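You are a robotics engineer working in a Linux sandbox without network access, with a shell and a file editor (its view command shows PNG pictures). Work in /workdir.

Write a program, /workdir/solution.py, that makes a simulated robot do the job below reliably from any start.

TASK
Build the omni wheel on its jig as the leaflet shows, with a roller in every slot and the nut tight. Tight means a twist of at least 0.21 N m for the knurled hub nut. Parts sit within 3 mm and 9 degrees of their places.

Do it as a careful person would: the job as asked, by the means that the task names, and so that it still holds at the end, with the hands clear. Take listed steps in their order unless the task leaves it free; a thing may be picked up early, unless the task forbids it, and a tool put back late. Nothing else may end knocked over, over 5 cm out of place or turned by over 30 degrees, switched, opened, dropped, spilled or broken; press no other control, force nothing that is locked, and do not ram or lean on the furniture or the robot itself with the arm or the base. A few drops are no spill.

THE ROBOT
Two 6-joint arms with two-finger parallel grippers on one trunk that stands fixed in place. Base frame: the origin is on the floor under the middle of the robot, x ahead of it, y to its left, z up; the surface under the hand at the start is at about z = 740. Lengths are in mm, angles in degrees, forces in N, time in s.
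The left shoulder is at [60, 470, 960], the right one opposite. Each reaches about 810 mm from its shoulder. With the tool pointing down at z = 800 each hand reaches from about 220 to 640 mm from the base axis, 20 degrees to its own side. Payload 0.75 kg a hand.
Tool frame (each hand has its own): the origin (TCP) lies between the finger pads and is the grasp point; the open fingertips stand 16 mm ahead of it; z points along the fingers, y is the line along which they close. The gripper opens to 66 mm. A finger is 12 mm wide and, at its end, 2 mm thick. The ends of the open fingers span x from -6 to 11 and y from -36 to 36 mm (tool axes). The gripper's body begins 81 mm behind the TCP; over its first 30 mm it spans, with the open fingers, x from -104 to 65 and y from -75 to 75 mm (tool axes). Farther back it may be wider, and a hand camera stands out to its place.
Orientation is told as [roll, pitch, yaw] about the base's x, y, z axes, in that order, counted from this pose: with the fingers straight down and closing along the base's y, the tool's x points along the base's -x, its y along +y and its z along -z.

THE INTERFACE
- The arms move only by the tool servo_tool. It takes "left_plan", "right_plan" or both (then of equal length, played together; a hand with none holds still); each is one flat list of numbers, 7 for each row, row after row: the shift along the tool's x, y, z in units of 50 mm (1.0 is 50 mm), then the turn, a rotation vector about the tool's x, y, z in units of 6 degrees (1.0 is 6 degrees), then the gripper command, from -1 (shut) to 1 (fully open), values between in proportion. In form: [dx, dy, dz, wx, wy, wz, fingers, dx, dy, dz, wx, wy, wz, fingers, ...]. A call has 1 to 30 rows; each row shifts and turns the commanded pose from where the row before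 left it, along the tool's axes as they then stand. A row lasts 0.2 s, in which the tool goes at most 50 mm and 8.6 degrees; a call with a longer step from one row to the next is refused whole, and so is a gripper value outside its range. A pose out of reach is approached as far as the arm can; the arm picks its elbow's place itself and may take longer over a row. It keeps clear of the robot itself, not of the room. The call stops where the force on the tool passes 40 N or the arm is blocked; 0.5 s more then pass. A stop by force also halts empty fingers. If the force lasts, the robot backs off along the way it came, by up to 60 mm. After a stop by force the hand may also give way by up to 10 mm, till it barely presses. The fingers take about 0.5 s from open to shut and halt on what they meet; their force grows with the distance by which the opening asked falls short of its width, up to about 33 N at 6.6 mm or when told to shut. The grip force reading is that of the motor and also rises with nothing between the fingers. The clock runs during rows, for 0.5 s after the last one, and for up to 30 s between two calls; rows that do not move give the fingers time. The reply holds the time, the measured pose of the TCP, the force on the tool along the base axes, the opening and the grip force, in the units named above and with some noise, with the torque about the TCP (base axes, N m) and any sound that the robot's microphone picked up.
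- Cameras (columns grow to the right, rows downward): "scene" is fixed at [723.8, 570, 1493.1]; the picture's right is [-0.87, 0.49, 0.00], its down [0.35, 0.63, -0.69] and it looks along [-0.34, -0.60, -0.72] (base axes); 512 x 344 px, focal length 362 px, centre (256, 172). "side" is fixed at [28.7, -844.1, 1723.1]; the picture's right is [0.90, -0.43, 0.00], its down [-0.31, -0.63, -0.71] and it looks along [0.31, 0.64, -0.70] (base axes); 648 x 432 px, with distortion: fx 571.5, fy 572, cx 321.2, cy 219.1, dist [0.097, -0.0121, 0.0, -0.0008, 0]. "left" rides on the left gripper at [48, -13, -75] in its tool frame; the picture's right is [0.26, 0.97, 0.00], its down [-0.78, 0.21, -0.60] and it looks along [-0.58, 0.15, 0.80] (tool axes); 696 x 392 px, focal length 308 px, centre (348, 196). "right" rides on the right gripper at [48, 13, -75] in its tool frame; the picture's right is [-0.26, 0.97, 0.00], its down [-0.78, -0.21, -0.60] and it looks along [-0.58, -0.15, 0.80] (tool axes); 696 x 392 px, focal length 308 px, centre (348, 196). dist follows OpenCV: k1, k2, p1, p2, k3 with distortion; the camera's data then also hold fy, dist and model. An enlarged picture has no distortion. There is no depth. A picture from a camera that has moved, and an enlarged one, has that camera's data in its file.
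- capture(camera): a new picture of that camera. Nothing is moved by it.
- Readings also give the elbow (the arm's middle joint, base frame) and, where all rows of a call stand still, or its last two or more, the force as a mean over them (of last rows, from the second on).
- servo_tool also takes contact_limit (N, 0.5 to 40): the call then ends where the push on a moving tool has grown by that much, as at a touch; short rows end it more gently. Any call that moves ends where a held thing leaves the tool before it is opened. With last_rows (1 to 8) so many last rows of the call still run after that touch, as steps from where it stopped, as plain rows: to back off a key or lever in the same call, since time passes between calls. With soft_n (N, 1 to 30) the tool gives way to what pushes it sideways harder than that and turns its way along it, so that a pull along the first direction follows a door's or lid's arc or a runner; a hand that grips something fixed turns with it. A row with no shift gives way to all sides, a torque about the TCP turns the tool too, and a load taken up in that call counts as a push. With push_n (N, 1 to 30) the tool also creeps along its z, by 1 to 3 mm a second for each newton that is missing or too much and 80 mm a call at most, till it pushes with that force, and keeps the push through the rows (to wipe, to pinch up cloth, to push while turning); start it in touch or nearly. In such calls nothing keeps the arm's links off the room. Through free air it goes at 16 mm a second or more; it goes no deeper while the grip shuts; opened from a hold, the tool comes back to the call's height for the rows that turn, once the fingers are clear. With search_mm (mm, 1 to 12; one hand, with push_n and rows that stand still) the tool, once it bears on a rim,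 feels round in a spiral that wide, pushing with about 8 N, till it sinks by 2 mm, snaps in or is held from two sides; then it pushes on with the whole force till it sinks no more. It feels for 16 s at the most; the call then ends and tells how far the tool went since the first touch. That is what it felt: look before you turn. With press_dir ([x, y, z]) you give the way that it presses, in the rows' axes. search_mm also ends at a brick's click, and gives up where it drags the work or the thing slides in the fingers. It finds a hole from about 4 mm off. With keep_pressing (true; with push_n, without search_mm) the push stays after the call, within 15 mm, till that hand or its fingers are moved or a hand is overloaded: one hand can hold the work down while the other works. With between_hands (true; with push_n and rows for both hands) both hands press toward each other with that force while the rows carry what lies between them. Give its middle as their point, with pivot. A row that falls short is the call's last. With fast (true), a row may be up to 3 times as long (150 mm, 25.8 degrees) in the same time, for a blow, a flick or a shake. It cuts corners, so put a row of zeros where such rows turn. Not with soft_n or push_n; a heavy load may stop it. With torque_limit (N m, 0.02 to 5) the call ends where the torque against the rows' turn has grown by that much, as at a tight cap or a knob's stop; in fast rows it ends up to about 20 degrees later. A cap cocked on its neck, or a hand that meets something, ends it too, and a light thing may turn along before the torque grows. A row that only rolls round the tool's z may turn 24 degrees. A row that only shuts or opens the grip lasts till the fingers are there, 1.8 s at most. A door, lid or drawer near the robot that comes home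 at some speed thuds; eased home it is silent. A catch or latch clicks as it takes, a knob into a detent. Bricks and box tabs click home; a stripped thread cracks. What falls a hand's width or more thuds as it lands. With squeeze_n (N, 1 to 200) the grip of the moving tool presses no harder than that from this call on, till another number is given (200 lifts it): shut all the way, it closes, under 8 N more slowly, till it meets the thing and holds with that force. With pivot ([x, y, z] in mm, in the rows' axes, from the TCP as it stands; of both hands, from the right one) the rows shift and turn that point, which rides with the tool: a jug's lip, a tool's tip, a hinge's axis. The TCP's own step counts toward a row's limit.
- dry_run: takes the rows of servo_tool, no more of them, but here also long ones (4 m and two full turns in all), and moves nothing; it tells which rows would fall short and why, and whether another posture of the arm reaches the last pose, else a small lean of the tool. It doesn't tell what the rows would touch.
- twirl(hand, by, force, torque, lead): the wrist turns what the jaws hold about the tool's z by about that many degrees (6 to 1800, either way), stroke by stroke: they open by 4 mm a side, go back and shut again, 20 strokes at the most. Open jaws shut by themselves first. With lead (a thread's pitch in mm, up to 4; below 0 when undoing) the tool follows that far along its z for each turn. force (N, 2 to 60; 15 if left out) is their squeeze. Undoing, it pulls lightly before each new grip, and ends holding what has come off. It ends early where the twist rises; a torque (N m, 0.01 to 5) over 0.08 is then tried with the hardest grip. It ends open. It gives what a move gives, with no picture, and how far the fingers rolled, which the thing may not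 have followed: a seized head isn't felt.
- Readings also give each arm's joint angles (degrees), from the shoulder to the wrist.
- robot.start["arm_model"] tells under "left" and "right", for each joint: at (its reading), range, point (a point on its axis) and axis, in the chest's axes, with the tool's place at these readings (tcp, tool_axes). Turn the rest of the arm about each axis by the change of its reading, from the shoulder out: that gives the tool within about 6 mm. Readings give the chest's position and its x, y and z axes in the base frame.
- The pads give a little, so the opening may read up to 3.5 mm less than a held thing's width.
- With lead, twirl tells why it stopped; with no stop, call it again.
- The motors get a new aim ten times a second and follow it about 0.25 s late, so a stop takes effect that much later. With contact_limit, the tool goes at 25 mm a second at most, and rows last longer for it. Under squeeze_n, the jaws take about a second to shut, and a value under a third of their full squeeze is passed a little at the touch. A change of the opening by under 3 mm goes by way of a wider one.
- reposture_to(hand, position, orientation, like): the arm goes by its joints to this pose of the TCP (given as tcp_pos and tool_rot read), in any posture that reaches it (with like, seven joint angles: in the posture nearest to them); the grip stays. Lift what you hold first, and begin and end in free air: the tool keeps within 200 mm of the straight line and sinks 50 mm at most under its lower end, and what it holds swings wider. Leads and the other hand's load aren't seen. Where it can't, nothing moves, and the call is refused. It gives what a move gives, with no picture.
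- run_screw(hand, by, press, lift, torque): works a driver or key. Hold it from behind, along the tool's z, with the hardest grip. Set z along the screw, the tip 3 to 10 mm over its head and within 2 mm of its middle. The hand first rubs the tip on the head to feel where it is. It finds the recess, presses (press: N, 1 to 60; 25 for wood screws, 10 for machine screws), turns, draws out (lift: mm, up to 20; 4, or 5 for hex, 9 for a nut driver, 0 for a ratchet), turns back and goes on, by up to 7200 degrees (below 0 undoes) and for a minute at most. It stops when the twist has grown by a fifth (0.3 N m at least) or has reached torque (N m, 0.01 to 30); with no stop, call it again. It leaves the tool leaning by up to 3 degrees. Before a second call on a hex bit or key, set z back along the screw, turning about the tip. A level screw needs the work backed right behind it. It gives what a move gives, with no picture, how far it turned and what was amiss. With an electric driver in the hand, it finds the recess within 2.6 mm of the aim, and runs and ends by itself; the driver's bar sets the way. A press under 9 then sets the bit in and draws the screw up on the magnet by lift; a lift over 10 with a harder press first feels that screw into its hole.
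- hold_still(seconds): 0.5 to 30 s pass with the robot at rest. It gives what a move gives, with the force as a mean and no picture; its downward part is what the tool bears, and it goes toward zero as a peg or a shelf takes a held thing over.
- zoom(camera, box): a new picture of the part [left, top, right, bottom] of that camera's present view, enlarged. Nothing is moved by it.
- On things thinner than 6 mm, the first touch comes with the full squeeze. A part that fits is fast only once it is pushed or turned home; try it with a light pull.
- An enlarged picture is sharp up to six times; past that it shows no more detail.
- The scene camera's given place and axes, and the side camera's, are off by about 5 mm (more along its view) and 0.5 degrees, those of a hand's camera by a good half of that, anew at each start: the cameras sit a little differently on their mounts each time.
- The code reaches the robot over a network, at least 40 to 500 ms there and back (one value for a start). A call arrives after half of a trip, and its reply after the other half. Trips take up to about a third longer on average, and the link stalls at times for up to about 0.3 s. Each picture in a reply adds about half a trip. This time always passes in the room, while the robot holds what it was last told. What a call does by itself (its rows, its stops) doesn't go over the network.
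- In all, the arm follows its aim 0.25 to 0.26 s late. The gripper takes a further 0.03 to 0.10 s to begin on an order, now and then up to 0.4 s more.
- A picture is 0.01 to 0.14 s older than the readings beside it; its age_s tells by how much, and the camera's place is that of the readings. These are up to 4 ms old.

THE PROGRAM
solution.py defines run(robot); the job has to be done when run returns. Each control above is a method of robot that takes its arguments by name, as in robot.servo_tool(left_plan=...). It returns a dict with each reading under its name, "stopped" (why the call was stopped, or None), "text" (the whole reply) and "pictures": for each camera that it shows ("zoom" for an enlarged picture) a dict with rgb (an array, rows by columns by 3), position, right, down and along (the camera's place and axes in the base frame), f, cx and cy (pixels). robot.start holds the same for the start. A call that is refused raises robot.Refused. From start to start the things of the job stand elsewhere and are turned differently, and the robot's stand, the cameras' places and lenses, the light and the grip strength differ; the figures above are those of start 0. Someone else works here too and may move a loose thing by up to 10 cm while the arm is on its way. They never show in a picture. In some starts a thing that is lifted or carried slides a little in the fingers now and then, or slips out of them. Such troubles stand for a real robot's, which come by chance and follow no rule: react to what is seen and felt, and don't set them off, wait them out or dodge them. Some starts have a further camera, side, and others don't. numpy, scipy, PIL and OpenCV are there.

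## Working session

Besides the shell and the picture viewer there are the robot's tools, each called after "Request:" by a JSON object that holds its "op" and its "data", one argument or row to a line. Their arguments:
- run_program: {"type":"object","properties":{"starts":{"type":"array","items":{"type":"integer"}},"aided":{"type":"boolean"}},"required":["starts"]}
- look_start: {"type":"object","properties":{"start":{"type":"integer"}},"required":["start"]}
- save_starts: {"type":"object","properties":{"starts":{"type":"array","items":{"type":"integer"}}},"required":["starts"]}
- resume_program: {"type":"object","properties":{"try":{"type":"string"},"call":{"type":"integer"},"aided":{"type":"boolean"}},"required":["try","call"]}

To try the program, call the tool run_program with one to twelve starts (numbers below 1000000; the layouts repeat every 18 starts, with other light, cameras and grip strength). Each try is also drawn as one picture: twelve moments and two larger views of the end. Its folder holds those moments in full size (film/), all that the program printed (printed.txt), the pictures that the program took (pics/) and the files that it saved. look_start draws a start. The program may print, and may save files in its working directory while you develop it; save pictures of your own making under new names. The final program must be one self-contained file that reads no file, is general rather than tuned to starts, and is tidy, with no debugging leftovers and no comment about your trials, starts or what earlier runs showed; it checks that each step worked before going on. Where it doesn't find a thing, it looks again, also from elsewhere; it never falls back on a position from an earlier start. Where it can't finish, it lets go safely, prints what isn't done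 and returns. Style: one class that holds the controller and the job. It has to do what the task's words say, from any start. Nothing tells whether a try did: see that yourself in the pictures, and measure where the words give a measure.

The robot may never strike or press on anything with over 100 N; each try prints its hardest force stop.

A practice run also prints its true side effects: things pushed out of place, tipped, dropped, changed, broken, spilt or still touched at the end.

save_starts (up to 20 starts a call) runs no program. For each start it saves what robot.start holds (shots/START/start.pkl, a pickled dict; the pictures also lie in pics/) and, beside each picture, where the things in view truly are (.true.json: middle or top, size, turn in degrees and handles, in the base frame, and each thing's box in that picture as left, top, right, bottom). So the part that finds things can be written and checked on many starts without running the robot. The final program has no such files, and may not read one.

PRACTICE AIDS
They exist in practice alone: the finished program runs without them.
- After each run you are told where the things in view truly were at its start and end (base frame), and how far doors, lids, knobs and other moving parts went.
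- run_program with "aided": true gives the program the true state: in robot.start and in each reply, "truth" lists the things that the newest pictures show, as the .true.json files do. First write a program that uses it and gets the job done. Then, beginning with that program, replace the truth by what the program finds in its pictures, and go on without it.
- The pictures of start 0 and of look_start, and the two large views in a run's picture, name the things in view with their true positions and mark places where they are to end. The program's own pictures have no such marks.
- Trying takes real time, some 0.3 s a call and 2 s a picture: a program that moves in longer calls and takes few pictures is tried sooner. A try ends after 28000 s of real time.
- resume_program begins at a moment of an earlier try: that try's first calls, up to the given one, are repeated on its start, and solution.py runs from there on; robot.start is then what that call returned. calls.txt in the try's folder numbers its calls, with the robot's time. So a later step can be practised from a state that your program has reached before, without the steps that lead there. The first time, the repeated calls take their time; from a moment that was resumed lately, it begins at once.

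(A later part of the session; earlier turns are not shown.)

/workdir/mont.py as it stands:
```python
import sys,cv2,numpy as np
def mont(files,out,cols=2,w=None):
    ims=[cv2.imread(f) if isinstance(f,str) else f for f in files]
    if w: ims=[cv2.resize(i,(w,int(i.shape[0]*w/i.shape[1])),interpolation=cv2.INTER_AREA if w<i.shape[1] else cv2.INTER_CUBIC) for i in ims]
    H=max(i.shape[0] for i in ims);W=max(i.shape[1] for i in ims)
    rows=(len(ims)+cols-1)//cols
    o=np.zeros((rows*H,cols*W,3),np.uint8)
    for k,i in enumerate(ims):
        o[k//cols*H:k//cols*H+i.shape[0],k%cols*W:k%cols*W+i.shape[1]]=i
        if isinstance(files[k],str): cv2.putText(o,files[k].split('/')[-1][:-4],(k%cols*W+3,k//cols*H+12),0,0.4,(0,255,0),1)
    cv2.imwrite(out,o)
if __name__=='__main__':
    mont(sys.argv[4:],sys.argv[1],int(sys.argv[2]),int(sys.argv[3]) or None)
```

Request:
{"op": "run_program", "data": {
  "starts": [112,113,114,115,116,117,118,119,120,121,122,123]
}}

```text
start 112: the program ran to its end; ended at 1132 s after 650 calls; force stops 0; side effects: none; picture: runs/030_start112/film.png
truly, at the start (base frame, mm): hexagon hub middle [375.0, -81.0, 773.0], turned -106.0 degrees; slotted plate middle [637.0, 164.0, 748.0], turned -72.0 degrees; spoked plate middle [644.0, -205.0, 750.0], turned -95.0 degrees; clamp collar middle [482.0, 130.0, 744.0], turned -118.0 degrees; rubber roller middle [400.0, 323.0, 756.0], turned -58.0 degrees; rubber roller middle [425.0, 282.0, 756.0], turned -58.0 degrees; rubber roller middle [451.0, 241.0, 756.0], turned -58.0 degrees; rubber roller middle [447.0, 353.0, 756.0], turned -58.0 degrees; rubber roller middle [473.0, 312.0, 756.0], turned -58.0 degrees; rubber roller middle [498.0, 271.0, 756.0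], turned -58.0 degrees; rubber roller middle [474.0, -220.0, 756.0], turned -111.0 degrees; rubber roller middle [457.0, -265.0, 756.0], turned -111.0 degrees; rubber roller middle [439.0, -309.0, 756.0], turned -111.0 degrees; rubber roller middle [526.0, -240.0, 756.0], turned -111.0 degrees; rubber roller middle [509.0, -285.0, 756.0], turned -111.0 degrees; rubber roller middle [491.0, -330.0, 756.0], turned -111.0 degrees
truly, at the end (base frame, mm): hexagon hub middle [565.0, 0.0, 782.0], turned -33.0 degrees; slotted plate middle [565.0, 0.0, 767.0], turned -90.0 degrees; spoked plate middle [565.0, 0.0, 785.0], turned -60.0 degrees; clamp collar middle [566.0, 0.0, 799.0], turned -32.0 degrees; rubber roller middle [610.0, 26.0, 771.0], turned -60.0 degrees; rubber roller middle [565.0, 52.0, 771.0], turned -180.0 degrees; rubber roller middle [520.0, 25.0, 771.0], turned 60.0 degrees; rubber roller middle [591.0, 45.0, 771.0], turned -30.0 degrees; rubber roller middle [539.0, 44.0, 771.0], turned -150.0 degrees; rubber roller middle [514.0, 0.0, 771.0], turned 90.0 degrees; rubber roller middle [565.0, -52.0, 771.0], turned 180.0 degrees; rubber roller middle [610.0, -26.0, 771.0], turned -120.0 degrees; rubber roller middle [617.0, 0.0, 771.0], turned 89.0 degrees; rubber roller middle [521.0, -26.0, 771.0], turned -60.0 degrees; rubber roller middle [540.0, -45.0, 771.0], turned -30.0 degrees; rubber roller middle [591.0, -45.0, 771.0], turned -150.0 degrees
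The wheel is built and its nut is tight.

start 113: the program ran to its end; ended at 1069 s after 594 calls; force stops 0; side effects: none; picture: runs/030_start113/film.png
truly, at the start (base frame, mm): hexagon hub middle [501.0, -119.0, 773.0], turned -101.0 degrees; slotted plate middle [638.0, 230.0, 748.0], turned -52.0 degrees; spoked plate middle [632.0, -215.0, 750.0], turned -72.0 degrees; clamp collar middle [419.0, 104.0, 744.0], turned -65.0 degrees; rubber roller middle [433.0, 307.0, 756.0], turned -105.0 degrees; rubber roller middle [420.0, 261.0, 756.0], turned -105.0 degrees; rubber roller middle [408.0, 215.0, 756.0], turned -105.0 degrees; rubber roller middle [487.0, 292.0, 756.0], turned -105.0 degrees; rubber roller middle [474.0, 246.0, 756.0], turned -105.0 degrees; rubber roller middle [462.0, 200.0, 756.0], turned -105.0 degrees; rubber roller middle [400.0, -203.0, 756.0], turned -107.0 degrees; rubber roller middle [386.0, -249.0, 756.0], turned -107.0 degrees; rubber roller middle [372.0, -295.0, 756.0], turned -107.0 degrees; rubber roller middle [453.0, -219.0, 756.0], turned -107.0 degrees; rubber roller middle [439.0, -265.0, 756.0], turned -107.0 degrees; rubber roller middle [425.0, -311.0, 756.0], turned -107.0 degrees
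truly, at the end (base frame, mm): hexagon hub middle [565.0, 0.0, 782.0], turned -33.0 degrees; slotted plate middle [565.0, 0.0, 767.0], turned -90.0 degrees; spoked plate middle [565.0, -1.0, 785.0], turned -29.0 degrees; clamp collar middle [565.0, -1.0, 799.0], turned -125.0 degrees; rubber roller middle [617.0, 0.0, 771.0], turned -90.0 degrees; rubber roller middle [610.0, 26.0, 771.0], turned -60.0 degrees; rubber roller middle [591.0, 45.0, 771.0], turned -30.0 degrees; rubber roller middle [565.0, 52.0, 771.0], turned -179.0 degrees; rubber roller middle [539.0, 44.0, 771.0], turned -150.0 degrees; rubber roller middle [520.0, 25.0, 771.0], turned 60.0 degrees; rubber roller middle [521.0, -26.0, 771.0], turned 120.0 degrees; rubber roller middle [591.0, -45.0, 771.0], turned -149.0 degrees; rubber roller middle [610.0, -26.0, 771.0], turned -119.0 degrees; rubber roller middle [514.0, -1.0, 771.0], turned -90.0 degrees; rubber roller middle [539.0, -45.0, 771.0], turned 149.0 degrees; rubber roller middle [565.0, -53.0, 771.0], turned 180.0 degrees
The wheel is built and its nut is tight.

start 114: the program ran to its end; ended at 1283 s after 645 calls; force stops 0; side effects: none; picture: runs/030_start114/film.png
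truly, at the start (base frame, mm): hexagon hub middle [510.0, -132.0, 773.0], turned -113.0 degrees; slotted plate middle [626.0, 216.0, 748.0], turned -97.0 degrees; spoked plate middle [660.0, -147.0, 750.0], turned -90.0 degrees; clamp collar middle [434.0, 138.0, 744.0], turned -86.0 degrees; rubber roller middle [380.0, 310.0, 756.0], turned -53.0 degrees; rubber roller middle [409.0, 272.0, 756.0], turned -53.0 degrees; rubber roller middle [438.0, 233.0, 756.0], turned -53.0 degrees; rubber roller middle [425.0, 344.0, 756.0], turned -53.0 degrees; rubber roller middle [454.0, 305.0, 756.0], turned -53.0 degrees; rubber roller middle [483.0, 267.0, 756.0], turned -53.0 degrees; rubber roller middle [427.0, -239.0, 756.0], turned -104.0 degrees; rubber roller middle [415.0, -286.0, 756.0], turned -104.0 degrees; rubber roller middle [403.0, -332.0, 756.0], turned -104.0 degrees; rubber roller middle [481.0, -253.0, 756.0], turned -104.0 degrees; rubber roller middle [469.0, -299.0, 756.0], turned -104.0 degrees; rubber roller middle [458.0, -346.0, 756.0], turned -104.0 degrees
truly, at the end (base frame, mm): hexagon hub middle [565.0, 0.0, 782.0], turned 150.0 degrees; slotted plate middle [565.0, 0.0, 767.0], turned -148.0 degrees; spoked plate middle [565.0, 0.0, 785.0], turned -88.0 degrees; clamp collar middle [564.0, 0.0, 799.0], turned 170.0 degrees; rubber roller middle [609.0, 27.0, 771.0], turned 122.0 degrees; rubber roller middle [563.0, 52.0, 771.0], turned -178.0 degrees; rubber roller middle [519.0, 24.0, 771.0], turned 62.0 degrees; rubber roller middle [590.0, 46.0, 771.0], turned -28.0 degrees; rubber roller middle [537.0, 44.0, 771.0], turned 32.0 degrees; rubber roller middle [513.0, -2.0, 771.0], turned 92.0 degrees; rubber roller middle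 [567.0, -51.0, 771.0], turned 2.0 degrees; rubber roller middle [611.0, -24.0, 771.0], turned -118.0 degrees; rubber roller middle [617.0, 2.0, 771.0], turned -88.0 degrees; rubber roller middle [520.0, -28.0, 771.0], turned -57.0 degrees; rubber roller middle [540.0, -45.0, 771.0], turned 152.0 degrees; rubber roller middle [592.0, -44.0, 771.0], turned -149.0 degrees
The wheel is built and its nut is tight.

start 115: the program ran to its end; ended at 1154 s after 611 calls; force stops 0; side effects: none; picture: runs/030_start115/film.png
truly, at the start (base frame, mm): hexagon hub middle [531.0, -91.0, 773.0], turned -44.0 degrees; slotted plate middle [638.0, 171.0, 748.0], turned -95.0 degrees; spoked plate middle [650.0, -163.0, 750.0], turned -110.0 degrees; clamp collar middle [372.0, -2.0, 744.0], turned -97.0 degrees; rubber roller middle [410.0, 315.0, 756.0], turned -93.0 degrees; rubber roller middle [408.0, 267.0, 756.0], turned -93.0 degrees; rubber roller middle [405.0, 219.0, 756.0], turned -93.0 degrees; rubber roller middle [466.0, 313.0, 756.0], turned -93.0 degrees; rubber roller middle [464.0, 265.0, 756.0], turned -93.0 degrees; rubber roller middle [461.0, 217.0, 756.0], turned -93.0 degrees; rubber roller middle [416.0, -237.0, 756.0], turned -106.0 degrees; rubber roller middle [403.0, -283.0, 756.0], turned -106.0 degrees; rubber roller middle [390.0, -330.0, 756.0], turned -106.0 degrees; rubber roller middle [470.0, -252.0, 756.0], turned -106.0 degrees; rubber roller middle [457.0, -299.0, 756.0], turned -106.0 degrees; rubber roller middle [444.0, -345.0, 756.0], turned -106.0 degrees
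truly, at the end (base frame, mm): hexagon hub middle [565.0, 0.0, 782.0], turned -92.0 degrees; slotted plate middle [565.0, 0.0, 767.0], turned -90.0 degrees; spoked plate middle [566.0, 0.0, 785.0], turned -89.0 degrees; clamp collar middle [565.0, 0.0, 799.0], turned -169.0 degrees; rubber roller middle [616.0, 1.0, 771.0], turned -90.0 degrees; rubber roller middle [609.0, 27.0, 771.0], turned -60.0 degrees; rubber roller middle [590.0, 46.0, 771.0], turned -30.0 degrees; rubber roller middle [565.0, 52.0, 771.0], turned 180.0 degrees; rubber roller middle [539.0, 45.0, 771.0], turned 30.0 degrees; rubber roller middle [520.0, 26.0, 771.0], turned 60.0 degrees; rubber roller middle [540.0, -45.0, 771.0], turned 150.0 degrees; rubber roller middle [591.0, -44.0, 771.0], turned -149.0 degrees; rubber roller middle [610.0, -25.0, 771.0], turned -120.0 degrees; rubber roller middle [513.0, -1.0, 771.0], turned -90.0 degrees; rubber roller middle [521.0, -27.0, 771.0], turned -60.0 degrees; rubber roller middle [565.0, -52.0, 771.0], turned -179.0 degrees
The wheel is built and its nut is tight.

start 116: the program ran to its end; ended at 1189 s after 589 calls; force stops 0; side effects: none; picture: runs/030_start116/film.png
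truly, at the start (base frame, mm): hexagon hub middle [423.0, -103.0, 773.0], turned -89.0 degrees; slotted plate middle [632.0, 188.0, 748.0], turned -82.0 degrees; spoked plate middle [620.0, -157.0, 750.0], turned -80.0 degrees; clamp collar middle [498.0, 119.0, 744.0], turned -90.0 degrees; rubber roller middle [462.0, 313.0, 756.0], turned -95.0 degrees; rubber roller middle [458.0, 265.0, 756.0], turned -95.0 degrees; rubber roller middle [454.0, 217.0, 756.0], turned -95.0 degrees; rubber roller middle [518.0, 308.0, 756.0], turned -95.0 degrees; rubber roller middle [514.0, 260.0, 756.0], turned -95.0 degrees; rubber roller middle [510.0, 213.0, 756.0], turned -95.0 degrees; rubber roller middle [385.0, -241.0, 756.0], turned -76.0 degrees; rubber roller middle [396.0, -288.0, 756.0], turned -76.0 degrees; rubber roller middle [407.0, -334.0, 756.0], turned -76.0 degrees; rubber roller middle [439.0, -228.0, 756.0], turned -76.0 degrees; rubber roller middle [450.0, -275.0, 756.0], turned -76.0 degrees; rubber roller middle [462.0, -321.0, 756.0], turned -76.0 degrees
truly, at the end (base frame, mm): hexagon hub middle [565.0, 0.0, 782.0], turned -93.0 degrees; slotted plate middle [565.0, 0.0, 767.0], turned -92.0 degrees; spoked plate middle [565.0, 0.0, 785.0], turned -61.0 degrees; clamp collar middle [566.0, 0.0, 799.0], turned -167.0 degrees; rubber roller middle [618.0, -1.0, 771.0], turned 89.0 degrees; rubber roller middle [611.0, 25.0, 771.0], turned -62.0 degrees; rubber roller middle [592.0, 44.0, 771.0], turned -32.0 degrees; rubber roller middle [567.0, 52.0, 771.0], turned -1.0 degrees; rubber roller middle [541.0, 45.0, 771.0], turned -152.0 degrees; rubber roller middle [522.0, 27.0, 771.0], turned 58.0 degrees; rubber roller middle [564.0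, -53.0, 771.0], turned 178.0 degrees; rubber roller middle [590.0, -46.0, 771.0], turned -151.0 degrees; rubber roller middle [610.0, -27.0, 771.0], turned -121.0 degrees; rubber roller middle [514.0, 1.0, 771.0], turned 88.0 degrees; rubber roller middle [520.0, -25.0, 771.0], turned 118.0 degrees; rubber roller middle [539.0, -44.0, 771.0], turned -32.0 degrees
The wheel is built and its nut is tight.

start 117: the program ran to its end; ended at 1214 s after 682 calls; force stops 0; side effects: none; picture: runs/030_start117/film.png
truly, at the start (base frame, mm): hexagon hub middle [445.0, -134.0, 773.0], turned -99.0 degrees; slotted plate middle [630.0, 224.0, 748.0], turned -69.0 degrees; spoked plate middle [621.0, -146.0, 750.0], turned -83.0 degrees; clamp collar middle [524.0, 92.0, 744.0], turned -101.0 degrees; rubber roller middle [443.0, 348.0, 756.0], turned -112.0 degrees; rubber roller middle [425.0, 304.0, 756.0], turned -112.0 degrees; rubber roller middle [407.0, 260.0, 756.0], turned -112.0 degrees; rubber roller middle [495.0, 327.0, 756.0], turned -112.0 degrees; rubber roller middle [477.0, 283.0, 756.0], turned -112.0 degrees; rubber roller middle [459.0, 238.0, 756.0], turned -112.0 degrees; rubber roller middle [451.0, -225.0, 756.0], turned -106.0 degrees; rubber roller middle [438.0, -271.0, 756.0], turned -106.0 degrees; rubber roller middle [425.0, -317.0, 756.0], turned -106.0 degrees; rubber roller middle [505.0, -240.0, 756.0], turned -106.0 degrees; rubber roller middle [492.0, -286.0, 756.0], turned -106.0 degrees; rubber roller middle [479.0, -332.0, 756.0], turned -106.0 degrees
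truly, at the end (base frame, mm): hexagon hub middle [565.0, 0.0, 782.0], turned 149.0 degrees; slotted plate middle [565.0, 0.0, 767.0], turned -89.0 degrees; spoked plate middle [565.0, 0.0, 785.0], turned -29.0 degrees; clamp collar middle [565.0, 0.0, 799.0], turned -61.0 degrees; rubber roller middle [591.0, 45.0, 771.0], turned 151.0 degrees; rubber roller middle [610.0, 26.0, 771.0], turned 121.0 degrees; rubber roller middle [564.0, 52.0, 771.0], turned 1.0 degrees; rubber roller middle [519.0, 25.0, 771.0], turned 61.0 degrees; rubber roller middle [538.0, 44.0, 771.0], turned -149.0 degrees; rubber roller middle [513.0, 0.0, 771.0], turned 92.0 degrees; rubber roller middle [566.0, -51.0, 771.0], turned -179.0 degrees; rubber roller middle [610.0, -24.0, 771.0], turned -119.0 degrees; rubber roller middle [617.0, 1.0, 771.0], turned 91.0 degrees; rubber roller middle [521.0, -26.0, 771.0], turned 121.0 degrees; rubber roller middle [540.0, -45.0, 771.0], turned -29.0 degrees; rubber roller middle [592.0, -44.0, 771.0], turned -149.0 degrees
Setback: the slotted plate is no longer where it was
The wheel is built and its nut is tight.

start 118: the program ran to its end; ended at 1338 s after 734 calls; force stops 0; side effects: none; picture: runs/030_start118/film.png
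truly, at the start (base frame, mm): hexagon hub middle [416.0, -57.0, 773.0], turned -105.0 degrees; slotted plate middle [621.0, 194.0, 748.0], turned -81.0 degrees; spoked plate middle [531.0, -173.0, 750.0], turned -101.0 degrees; clamp collar middle [468.0, 28.0, 744.0], turned -80.0 degrees; rubber roller middle [416.0, 321.0, 756.0], turned -98.0 degrees; rubber roller middle [409.0, 273.0, 756.0], turned -98.0 degrees; rubber roller middle [403.0, 226.0, 756.0], turned -98.0 degrees; rubber roller middle [471.0, 314.0, 756.0], turned -98.0 degrees; rubber roller middle [465.0, 266.0, 756.0], turned -98.0 degrees; rubber roller middle [458.0, 218.0, 756.0], turned -98.0 degrees; rubber roller middle [339.0, -196.0, 756.0], turned -92.0 degrees; rubber roller middle [337.0, -244.0, 756.0], turned -92.0 degrees; rubber roller middle [336.0, -292.0, 756.0], turned -92.0 degrees; rubber roller middle [395.0, -198.0, 756.0], turned -92.0 degrees; rubber roller middle [393.0, -246.0, 756.0], turned -92.0 degrees; rubber roller middle [392.0, -293.0, 756.0], turned -92.0 degrees
truly, at the end (base frame, mm): hexagon hub middle [565.0, 0.0, 782.0], turned -32.0 degrees; slotted plate middle [565.0, 0.0, 767.0], turned -31.0 degrees; spoked plate middle [565.0, 0.0, 785.0], turned -31.0 degrees; clamp collar middle [564.0, 0.0, 799.0], turned 74.0 degrees; rubber roller middle [610.0, 24.0, 771.0], turned -61.0 degrees; rubber roller middle [592.0, 44.0, 771.0], turned -31.0 degrees; rubber roller middle [566.0, 52.0, 771.0], turned -3.0 degrees; rubber roller middle [540.0, 46.0, 771.0], turned -152.0 degrees; rubber roller middle [520.0, 27.0, 771.0], turned 58.0 degrees; rubber roller middle [513.0, 1.0, 771.0], turned -91.0 degrees; rubber roller middle [563.0,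 -52.0, 771.0], turned -1.0 degrees; rubber roller middle [609.0, -27.0, 771.0], turned 58.0 degrees; rubber roller middle [616.0, -1.0, 771.0], turned 89.0 degrees; rubber roller middle [519.0, -25.0, 771.0], turned -60.0 degrees; rubber roller middle [538.0, -44.0, 771.0], turned 148.0 degrees; rubber roller middle [589.0, -46.0, 771.0], turned -152.0 degrees
Setback: the roller is no longer where it was
Setback: the right arm was stopped: stopped in row 10 (right hand): the held thing left the tool; the commanded pose is now the measured one
The wheel is built and its nut is tight.

start 119: the program ran to its end; ended at 1179 s after 692 calls; force stops 0; side effects: none; picture: runs/030_start119/film.png
truly, at the start (base frame, mm): hexagon hub middle [471.0, -8.0, 773.0], turned -94.0 degrees; slotted plate middle [630.0, 174.0, 748.0], turned -75.0 degrees; spoked plate middle [593.0, -164.0, 750.0], turned -72.0 degrees; clamp collar middle [416.0, 133.0, 744.0], turned -60.0 degrees; rubber roller middle [379.0, 310.0, 756.0], turned -100.0 degrees; rubber roller middle [371.0, 263.0, 756.0], turned -100.0 degrees; rubber roller middle [363.0, 215.0, 756.0], turned -100.0 degrees; rubber roller middle [434.0, 301.0, 756.0], turned -100.0 degrees; rubber roller middle [426.0, 253.0, 756.0], turned -100.0 degrees; rubber roller middle [418.0, 206.0, 756.0], turned -100.0 degrees; rubber roller middle [392.0, -204.0, 756.0], turned -94.0 degrees; rubber roller middle [389.0, -252.0, 756.0], turned -94.0 degrees; rubber roller middle [385.0, -300.0, 756.0], turned -94.0 degrees; rubber roller middle [448.0, -208.0, 756.0], turned -94.0 degrees; rubber roller middle [445.0, -256.0, 756.0], turned -94.0 degrees; rubber roller middle [441.0, -304.0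, 756.0], turned -94.0 degrees
truly, at the end (base frame, mm): hexagon hub middle [565.0, 0.0, 782.0], turned -153.0 degrees; slotted plate middle [565.0, 0.0, 767.0], turned -93.0 degrees; spoked plate middle [565.0, -1.0, 785.0], turned -33.0 degrees; clamp collar middle [564.0, 0.0, 799.0], turned -21.0 degrees; rubber roller middle [611.0, 22.0, 771.0], turned -63.0 degrees; rubber roller middle [593.0, 43.0, 771.0], turned -33.0 degrees; rubber roller middle [567.0, 51.0, 771.0], turned -3.0 degrees; rubber roller middle [541.0, 46.0, 771.0], turned -153.0 degrees; rubber roller middle [521.0, 28.0, 771.0], turned -123.0 degrees; rubber roller middle [513.0, 2.0, 771.0], turned -93.0 degrees; rubber roller middle [561.0, -51.0, 771.0], turned -4.0 degrees; rubber roller middle [608.0, -29.0, 771.0], turned -123.0 degrees; rubber roller middle [616.0, -4.0, 771.0], turned -93.0 degrees; rubber roller middle [518.0, -24.0, 771.0], turned -63.0 degrees; rubber roller middle [536.0, -44.0, 771.0], turned 147.0 degrees; rubber roller middle [588.0, -46.0, 771.0], turned -153.0 degrees
Setback: the right arm was stopped: stopped in row 5 (right hand): the held thing left the tool; the commanded pose is now the measured one
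The wheel is built and its nut is tight.

start 120: the program ran to its end; ended at 1251 s after 705 calls; force stops 0; side effects: none; picture: runs/030_start120/film.png
truly, at the start (base frame, mm): hexagon hub middle [493.0, -124.0, 773.0], turned -81.0 degrees; slotted plate middle [634.0, 215.0, 748.0], turned -78.0 degrees; spoked plate middle [637.0, -223.0, 750.0], turned -93.0 degrees; clamp collar middle [444.0, 124.0, 744.0], turned -52.0 degrees; rubber roller middle [454.0, 332.0, 756.0], turned -94.0 degrees; rubber roller middle [451.0, 284.0, 756.0], turned -94.0 degrees; rubber roller middle [448.0, 236.0, 756.0], turned -94.0 degrees; rubber roller middle [510.0, 328.0, 756.0], turned -94.0 degrees; rubber roller middle [507.0, 280.0, 756.0], turned -94.0 degrees; rubber roller middle [504.0, 233.0, 756.0], turned -94.0 degrees; rubber roller middle [379.0, -225.0, 756.0], turned -94.0 degrees; rubber roller middle [375.0, -273.0, 756.0], turned -94.0 degrees; rubber roller middle [372.0, -321.0, 756.0], turned -94.0 degrees; rubber roller middle [435.0, -230.0, 756.0], turned -94.0 degrees; rubber roller middle [431.0, -278.0, 756.0], turned -94.0 degrees; rubber roller middle [427.0, -325.0, 756.0], turned -94.0 degrees
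truly, at the end (base frame, mm): hexagon hub middle [565.0, 0.0, 782.0], turned -31.0 degrees; slotted plate middle [565.0, 0.0, 767.0], turned -31.0 degrees; spoked plate middle [565.0, 0.0, 785.0], turned -61.0 degrees; clamp collar middle [566.0, 0.0, 799.0], turned -108.0 degrees; rubber roller middle [617.0, -1.0, 771.0], turned 89.0 degrees; rubber roller middle [610.0, 25.0, 771.0], turned -61.0 degrees; rubber roller middle [592.0, 44.0, 771.0], turned -32.0 degrees; rubber roller middle [567.0, 52.0, 771.0], turned -2.0 degrees; rubber roller middle [541.0, 45.0, 771.0], turned 29.0 degrees; rubber roller middle [522.0, 27.0, 771.0], turned -121.0 degrees; rubber roller middle [539.0, -45.0, 771.0], turned 149.0 degrees; rubber roller middle [590.0, -46.0, 771.0], turned -151.0 degrees; rubber roller middle [610.0, -27.0, 771.0], turned -122.0 degrees; rubber roller middle [514.0, 0.0, 771.0], turned 89.0 degrees; rubber roller middle [520.0, -25.0, 771.0], turned 119.0 degrees; rubber roller middle [564.0, -52.0, 771.0], turned 179.0 degrees
The wheel is built and its nut is tight.

start 121: the program ran to its end; ended at 1191 s after 699 calls; force stops 0; side effects: none; picture: runs/030_start121/film.png
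truly, at the start (base frame, mm): hexagon hub middle [532.0, -207.0, 773.0], turned -56.0 degrees; slotted plate middle [601.0, 171.0, 748.0], turned -74.0 degrees; spoked plate middle [649.0, -157.0, 750.0], turned -95.0 degrees; clamp collar middle [431.0, 0.0, 744.0], turned -50.0 degrees; rubber roller middle [416.0, 315.0, 756.0], turned -86.0 degrees; rubber roller middle [419.0, 267.0, 756.0], turned -86.0 degrees; rubber roller middle [423.0, 219.0, 756.0], turned -86.0 degrees; rubber roller middle [472.0, 318.0, 756.0], turned -86.0 degrees; rubber roller middle [475.0, 271.0, 756.0], turned -86.0 degrees; rubber roller middle [478.0, 223.0, 756.0], turned -86.0 degrees; rubber roller middle [399.0, -251.0, 756.0], turned -86.0 degrees; rubber roller middle [403.0, -299.0, 756.0], turned -86.0 degrees; rubber roller middle [406.0, -347.0, 756.0], turned -86.0 degrees; rubber roller middle [455.0, -247.0, 756.0], turned -86.0 degrees; rubber roller middle [458.0, -295.0, 756.0], turned -86.0 degrees; rubber roller middle [462.0, -343.0, 756.0], turned -86.0 degrees
truly, at the end (base frame, mm): hexagon hub middle [565.0, 0.0, 782.0], turned -93.0 degrees; slotted plate middle [565.0, 0.0, 767.0], turned -31.0 degrees; spoked plate middle [565.0, 0.0, 785.0], turned -60.0 degrees; clamp collar middle [565.0, 0.0, 799.0], turned 12.0 degrees; rubber roller middle [617.0, 0.0, 771.0], turned -91.0 degrees; rubber roller middle [610.0, 25.0, 771.0], turned -61.0 degrees; rubber roller middle [566.0, 51.0, 771.0], turned 179.0 degrees; rubber roller middle [591.0, 44.0, 771.0], turned -31.0 degrees; rubber roller middle [540.0, 45.0, 771.0], turned -151.0 degrees; rubber roller middle [521.0, 26.0, 771.0], turned 59.0 degrees; rubber roller middle [565.0, -52.0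, 771.0], turned -1.0 degrees; rubber roller middle [590.0, -45.0, 771.0], turned -150.0 degrees; rubber roller middle [609.0, -26.0, 771.0], turned -121.0 degrees; rubber roller middle [513.0, 0.0, 771.0], turned 89.0 degrees; rubber roller middle [520.0, -26.0, 771.0], turned -61.0 degrees; rubber roller middle [539.0, -45.0, 771.0], turned 149.0 degrees
Setback: the spoked plate is no longer where it was
The wheel is built and its nut is tight.

start 122: the program ran to its end; ended at 1178 s after 681 calls; force stops 0; side effects: none; picture: runs/030_start122/film.png
truly, at the start (base frame, mm): hexagon hub middle [542.0, -199.0, 773.0], turned -100.0 degrees; slotted plate middle [599.0, 229.0, 748.0], turned -70.0 degrees; spoked plate middle [640.0, -140.0, 750.0], turned -88.0 degrees; clamp collar middle [445.0, 140.0, 744.0], turned -58.0 degrees; rubber roller middle [415.0, 325.0, 756.0], turned -91.0 degrees; rubber roller middle [414.0, 277.0, 756.0], turned -91.0 degrees; rubber roller middle [413.0, 229.0, 756.0], turned -91.0 degrees; rubber roller middle [471.0, 324.0, 756.0], turned -91.0 degrees; rubber roller middle [470.0, 276.0, 756.0], turned -91.0 degrees; rubber roller middle [469.0, 228.0, 756.0], turned -91.0 degrees; rubber roller middle [376.0, -226.0, 756.0], turned -67.0 degrees; rubber roller middle [395.0, -271.0, 756.0], turned -67.0 degrees; rubber roller middle [414.0, -315.0, 756.0], turned -67.0 degrees; rubber roller middle [428.0, -205.0, 756.0], turned -67.0 degrees; rubber roller middle [447.0, -249.0, 756.0], turned -67.0 degrees; rubber roller middle [465.0, -293.0, 756.0], turned -67.0 degrees
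truly, at the end (base frame, mm): hexagon hub middle [565.0, 0.0, 782.0], turned -153.0 degrees; slotted plate middle [565.0, 0.0, 767.0], turned -31.0 degrees; spoked plate middle [564.0, 0.0, 785.0], turned -31.0 degrees; clamp collar middle [565.0, -1.0, 799.0], turned 48.0 degrees; rubber roller middle [610.0, 25.0, 771.0], turned -62.0 degrees; rubber roller middle [591.0, 44.0, 771.0], turned -32.0 degrees; rubber roller middle [565.0, 51.0, 771.0], turned -1.0 degrees; rubber roller middle [540.0, 45.0, 771.0], turned -151.0 degrees; rubber roller middle [520.0, 26.0, 771.0], turned -122.0 degrees; rubber roller middle [512.0, 1.0, 771.0], turned -91.0 degrees; rubber roller middle [590.0, -45.0, 771.0], turned 28.0 degrees; rubber roller middle [609.0, -27.0, 771.0], turned -121.0 degrees; rubber roller middle [616.0, -2.0, 771.0], turned 89.0 degrees; rubber roller middle [519.0, -25.0, 771.0], turned -60.0 degrees; rubber roller middle [537.0, -44.0, 771.0], turned -31.0 degrees; rubber roller middle [563.0, -52.0, 771.0], turned -1.0 degrees
The wheel is built and its nut is tight.

start 123: the program ran to its end; ended at 1543 s after 823 calls; force stops 0; side effects: none; picture: runs/030_start123/film.png
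truly, at the start (base frame, mm): hexagon hub middle [511.0, -145.0, 773.0], turned -78.0 degrees; slotted plate middle [612.0, 146.0, 748.0], turned -72.0 degrees; spoked plate middle [660.0, -131.0, 750.0], turned -102.0 degrees; clamp collar middle [423.0, 104.0, 744.0], turned -105.0 degrees; rubber roller middle [409.0, 291.0, 756.0], turned -81.0 degrees; rubber roller middle [416.0, 244.0, 756.0], turned -81.0 degrees; rubber roller middle [423.0, 196.0, 756.0], turned -81.0 degrees; rubber roller middle [464.0, 300.0, 756.0], turned -81.0 degrees; rubber roller middle [471.0, 252.0, 756.0], turned -81.0 degrees; rubber roller middle [479.0, 205.0, 756.0], turned -81.0 degrees; rubber roller middle [449.0, -256.0, 756.0], turned -80.0 degrees; rubber roller middle [457.0, -303.0, 756.0], turned -80.0 degrees; rubber roller middle [466.0, -351.0, 756.0], turned -80.0 degrees; rubber roller middle [504.0, -246.0, 756.0], turned -80.0 degrees; rubber roller middle [513.0, -293.0, 756.0], turned -80.0 degrees; rubber roller middle [521.0, -341.0, 756.0], turned -80.0 degrees
truly, at the end (base frame, mm): hexagon hub middle [565.0, 0.0, 782.0], turned 27.0 degrees; slotted plate middle [565.0, 0.0, 767.0], turned -33.0 degrees; spoked plate middle [564.0, 0.0, 785.0], turned -63.0 degrees; clamp collar middle [564.0, 0.0, 799.0], turned -6.0 degrees; rubber roller middle [617.0, -3.0, 771.0], turned -93.0 degrees; rubber roller middle [611.0, 23.0, 771.0], turned -63.0 degrees; rubber roller middle [567.0, 52.0, 771.0], turned -2.0 degrees; rubber roller middle [593.0, 43.0, 771.0], turned -33.0 degrees; rubber roller middle [541.0, 46.0, 771.0], turned -153.0 degrees; rubber roller middle [521.0, 28.0, 771.0], turned -123.0 degrees; rubber roller middle [562.0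, -52.0, 771.0], turned -3.0 degrees; rubber roller middle [589.0, -46.0, 771.0], turned 27.0 degrees; rubber roller middle [609.0, -29.0, 771.0], turned 57.0 degrees; rubber roller middle [513.0, 3.0, 771.0], turned 87.0 degrees; rubber roller middle [518.0, -23.0, 771.0], turned 117.0 degrees; rubber roller middle [537.0, -43.0, 771.0], turned -33.0 degrees
Setback: the right arm was stopped: stopped in row 14 (right hand): the held thing left the tool; the commanded pose is now the measured one
Setback: the hub does not sit in its place
Setback: the left arm was stopped: stopped in row 10 (left hand): the held thing left the tool; the commanded pose is now the measured one
Setback: the slotted plate does not sit in its place
Setback: the left arm was stopped: stopped in row 11 (left hand): the held thing left the tool; the commanded pose is now the measured one
The wheel is built and its nut is tight.
```

```bash
cd /workdir; ls runs/030_start112 runs/030_start112/film; tail -14 runs/030_start112/calls.txt | cut -c1-260; for s in $(seq 112 123); do echo "$s: $(grep -ci 'torque' runs/030_start$s/calls.txt)"; done
```

```text
runs/030_start112:
calls.txt
film
film.png
pics
printed.txt
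solution.py

runs/030_start112/film:
00_0s.png
01_42s.png
02_78s.png
03_119s.png
04_172s.png
05_245s.png
06_387s.png
07_540s.png
08_723s.png
09_849s.png
10_999s.png
11_1132s.png
637 1116.2 s servo_tool
638 1117.3 s servo_tool
639 1118.3 s servo_tool
640 1119.3 s servo_tool
641 1120.4 s servo_tool
642 1122.0 s servo_tool
643 1123.7 s servo_tool
644 1125.0 s servo_tool
645 1125.1 s zoom
646 1125.3 s zoom
647 1128.7 s servo_tool
648 1131.4 s servo_tool
649 1131.5 s zoom
650 1131.7 s zoom
112: 0
113: 0
114: 0
115: 0
116: 0
117: 0
118: 0
119: 0
120: 0
121: 0
122: 0
123: 0
```

View /workdir/runs/030_start123/film.png

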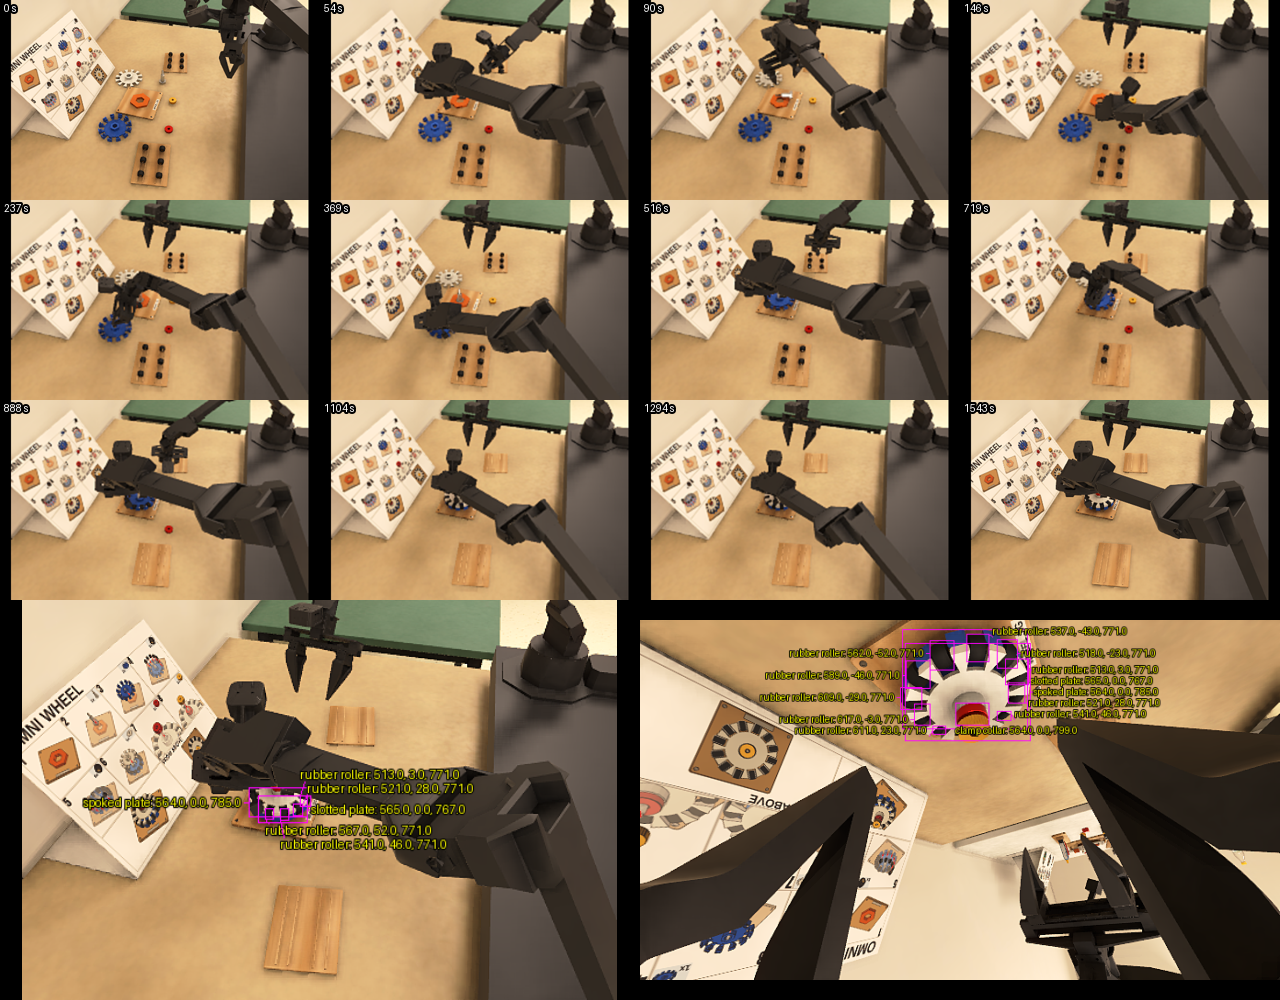

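```bash
cd /workdir && ls runs/030_start112/pics | tail -4; python3 - <<'EOF'
import glob,cv2,sys
sys.path.insert(0,'/workdir')
from mont import mont
ims=[]
for s in range(112,124):
    f=sorted(glob.glob(f'/workdir/runs/030_start{s}/pics/*zoom*.png'))[-1]
    im=cv2.rotate(cv2.imread(f),cv2.ROTATE_180)[:,130:566].copy();cv2.putText(im,str(s)+' '+f.split('/')[-1],(4,16),0,0.5,(0,0,255),1);ims.append(im)
mont(ims,'/tmp/m2.png',4)
EOF
```

```text
706_zoom.json
706_zoom.png
707_zoom.json
707_zoom.png
```

View /tmp/m2.png

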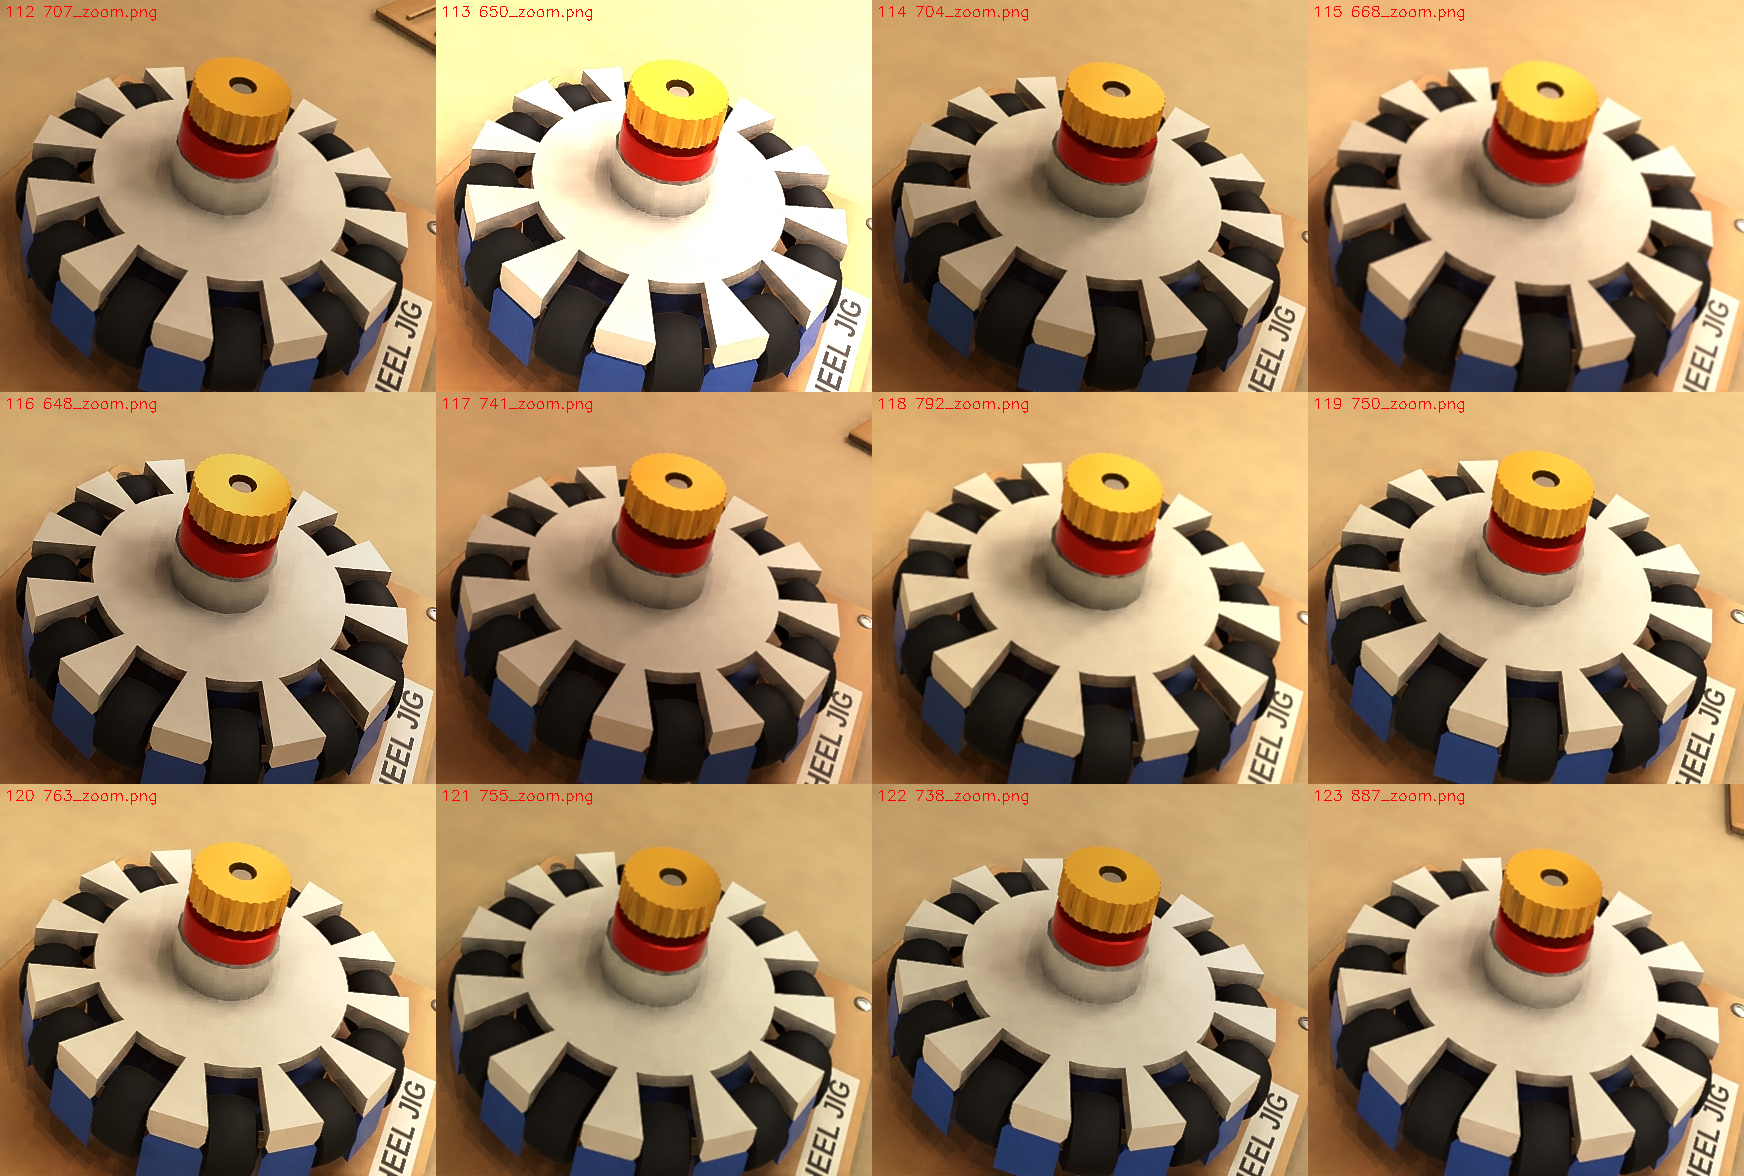

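```bash
cd /workdir && diff old/src_028/g_nut.py src/g_nut.py && echo same; for s in 100 101 102 103 104 105 106 108 109 110 111; do echo "== $s"; grep " turn " runs/028_start$s/log.txt | tail -5 | sed -E 's/ e \[[^]]*\]//; s/ F \[[^]]*\]//' | cut -c1-110; done
```

```text
same
== 100
696 turn 84.00 lim 0.30 got 84.77 M 0.16 w 28.30 33.30   
706 turn 84.00 lim 0.30 got 84.37 M 0.21 w 28.80 33.00   
713 turn 84.00 lim 0.30 got 84.46 M 0.43 w 28.40 33.20   
720 turn 84.00 lim 0.30 got 14.47 M -0.08 w 28.10 33.00 STOP  
733 turn 45.00 lim 0.30 got 28.77 M -0.04 w 28.00 33.00 STOP  
== 101
592 turn 80.00 lim 0.30 got 79.54 M 0.24 w 28.30 32.90   
599 turn 80.00 lim 0.30 got 80.12 M 0.25 w 29.00 33.00   
607 turn 80.00 lim 0.30 got 78.82 M 0.37 w 28.20 33.20   
613 turn 80.00 lim 0.30 got 62.79 M -0.07 w 28.40 32.70 STOP  
621 turn 45.00 lim 0.30 got 14.87 M -0.02 w 28.20 32.30 STOP  
== 102
625 turn 80.00 lim 0.30 got 80.57 M 0.19 w 28.80 32.50   
636 turn 80.00 lim 0.30 got 80.26 M 0.25 w 28.80 33.10   
642 turn 80.00 lim 0.30 got 80.40 M 0.31 w 28.30 32.90   
649 turn 80.00 lim 0.30 got 57.51 M -0.16 w 28.30 33.00 STOP  
655 turn 45.00 lim 0.30 got 8.44 M -0.07 w 28.20 33.20 STOP  
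== 103
604 turn 78.00 lim 0.30 got 78.77 M 0.18 w 28.10 33.00   
611 turn 78.00 lim 0.30 got 77.46 M 0.36 w 28.90 33.20   
621 turn 78.00 lim 0.30 got 6.67 M -0.11 w 28.50 33.20 STOP  
628 turn 45.00 lim 0.30 got 45.79 M 0.39 w 29.10 32.80   
635 turn 45.00 lim 0.27 got 1.63 M -0.01 w 28.20 33.30 STOP  
== 104
626 turn 82.00 lim 0.30 got 81.96 M 0.18 w 28.70 33.30   
633 turn 82.00 lim 0.30 got 82.34 M 0.25 w 28.20 32.40   
639 turn 82.00 lim 0.30 got 82.36 M 0.32 w 28.40 32.80   
649 turn 82.00 lim 0.30 got 49.47 M -0.09 w 28.00 32.80 STOP  
655 turn 45.00 lim 0.30 got 5.55 M -0.07 w 28.30 33.00 STOP  
== 105
582 turn 80.00 lim 0.30 got 79.14 M 0.14 w 28.30 32.80   
589 turn 80.00 lim 0.30 got 78.65 M 0.24 w 28.80 33.10   
598 turn 80.00 lim 0.30 got 78.52 M 0.33 w 28.50 32.70   
605 turn 80.00 lim 0.30 got 8.75 M -0.18 w 29.00 32.40 STOP  
613 turn 45.00 lim 0.30 got 35.87 M -0.04 w 28.30 33.10 STOP  
== 106
722 turn 45.00 lim 0.30 got 45.08 M 0.20 w 28.90 22.00   
729 turn 45.00 lim 0.27 got 45.17 M 0.25 w 29.40 21.90   
736 turn 45.00 lim 0.24 got 45.53 M 0.22 w 29.30 21.80   
745 turn 45.00 lim 0.21 got 1.37 M -0.09 w 28.90 22.50 STOP  
754 turn 45.00 lim 0.21 got 2.80 M -0.06 w 28.80 22.30 STOP  
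== 108
698 turn 80.00 lim 0.30 got 79.69 M 0.26 w 28.10 33.20   
708 turn 80.00 lim 0.30 got 80.01 M 0.38 w 28.70 33.00   
714 turn 80.00 lim 0.30 got 79.88 M 0.43 w 28.40 32.90   
722 turn 45.00 lim 0.27 got 1.48 M -0.12 w 28.20 32.50 STOP  
733 turn 45.00 lim 0.27 got 2.95 M -0.12 w 28.70 33.10 STOP  
== 109
632 turn 82.00 lim 0.30 got 81.98 M 0.18 w 28.40 30.10   
640 turn 82.00 lim 0.30 got 82.68 M 0.29 w 28.60 30.20   
647 turn 82.00 lim 0.30 got 82.41 M 0.18 w 29.30 29.90   
655 turn 82.00 lim 0.30 got 64.62 M -0.18 w 28.50 30.30 STOP  
662 turn 45.00 lim 0.30 got 30.78 M -0.11 w 28.50 30.20 STOP  
== 110
637 turn 80.00 lim 0.30 got 80.26 M 0.17 w 29.00 30.70   
643 turn 80.00 lim 0.30 got 79.83 M 0.23 w 28.20 31.10   
650 turn 80.00 lim 0.30 got 80.04 M 0.35 w 29.00 31.10   
656 turn 80.00 lim 0.30 got 10.38 M -0.06 w 28.20 31.80 STOP  
665 turn 45.00 lim 0.30 got 38.92 M -0.09 w 28.50 30.80 STOP  
== 111
707 turn 45.00 lim 0.27 got 44.87 M 0.32 w 28.90 23.60   
713 turn 45.00 lim 0.30 got 9.22 M -0.03 w 28.50 24.10 STOP  
721 turn 45.00 lim 0.30 got 44.82 M 0.32 w 28.90 24.30   
729 turn 45.00 lim 0.27 got 45.42 M 0.31 w 28.80 23.80   
738 turn 45.00 lim 0.24 got 12.25 M -0.06 w 28.70 23.50 STOP  
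```

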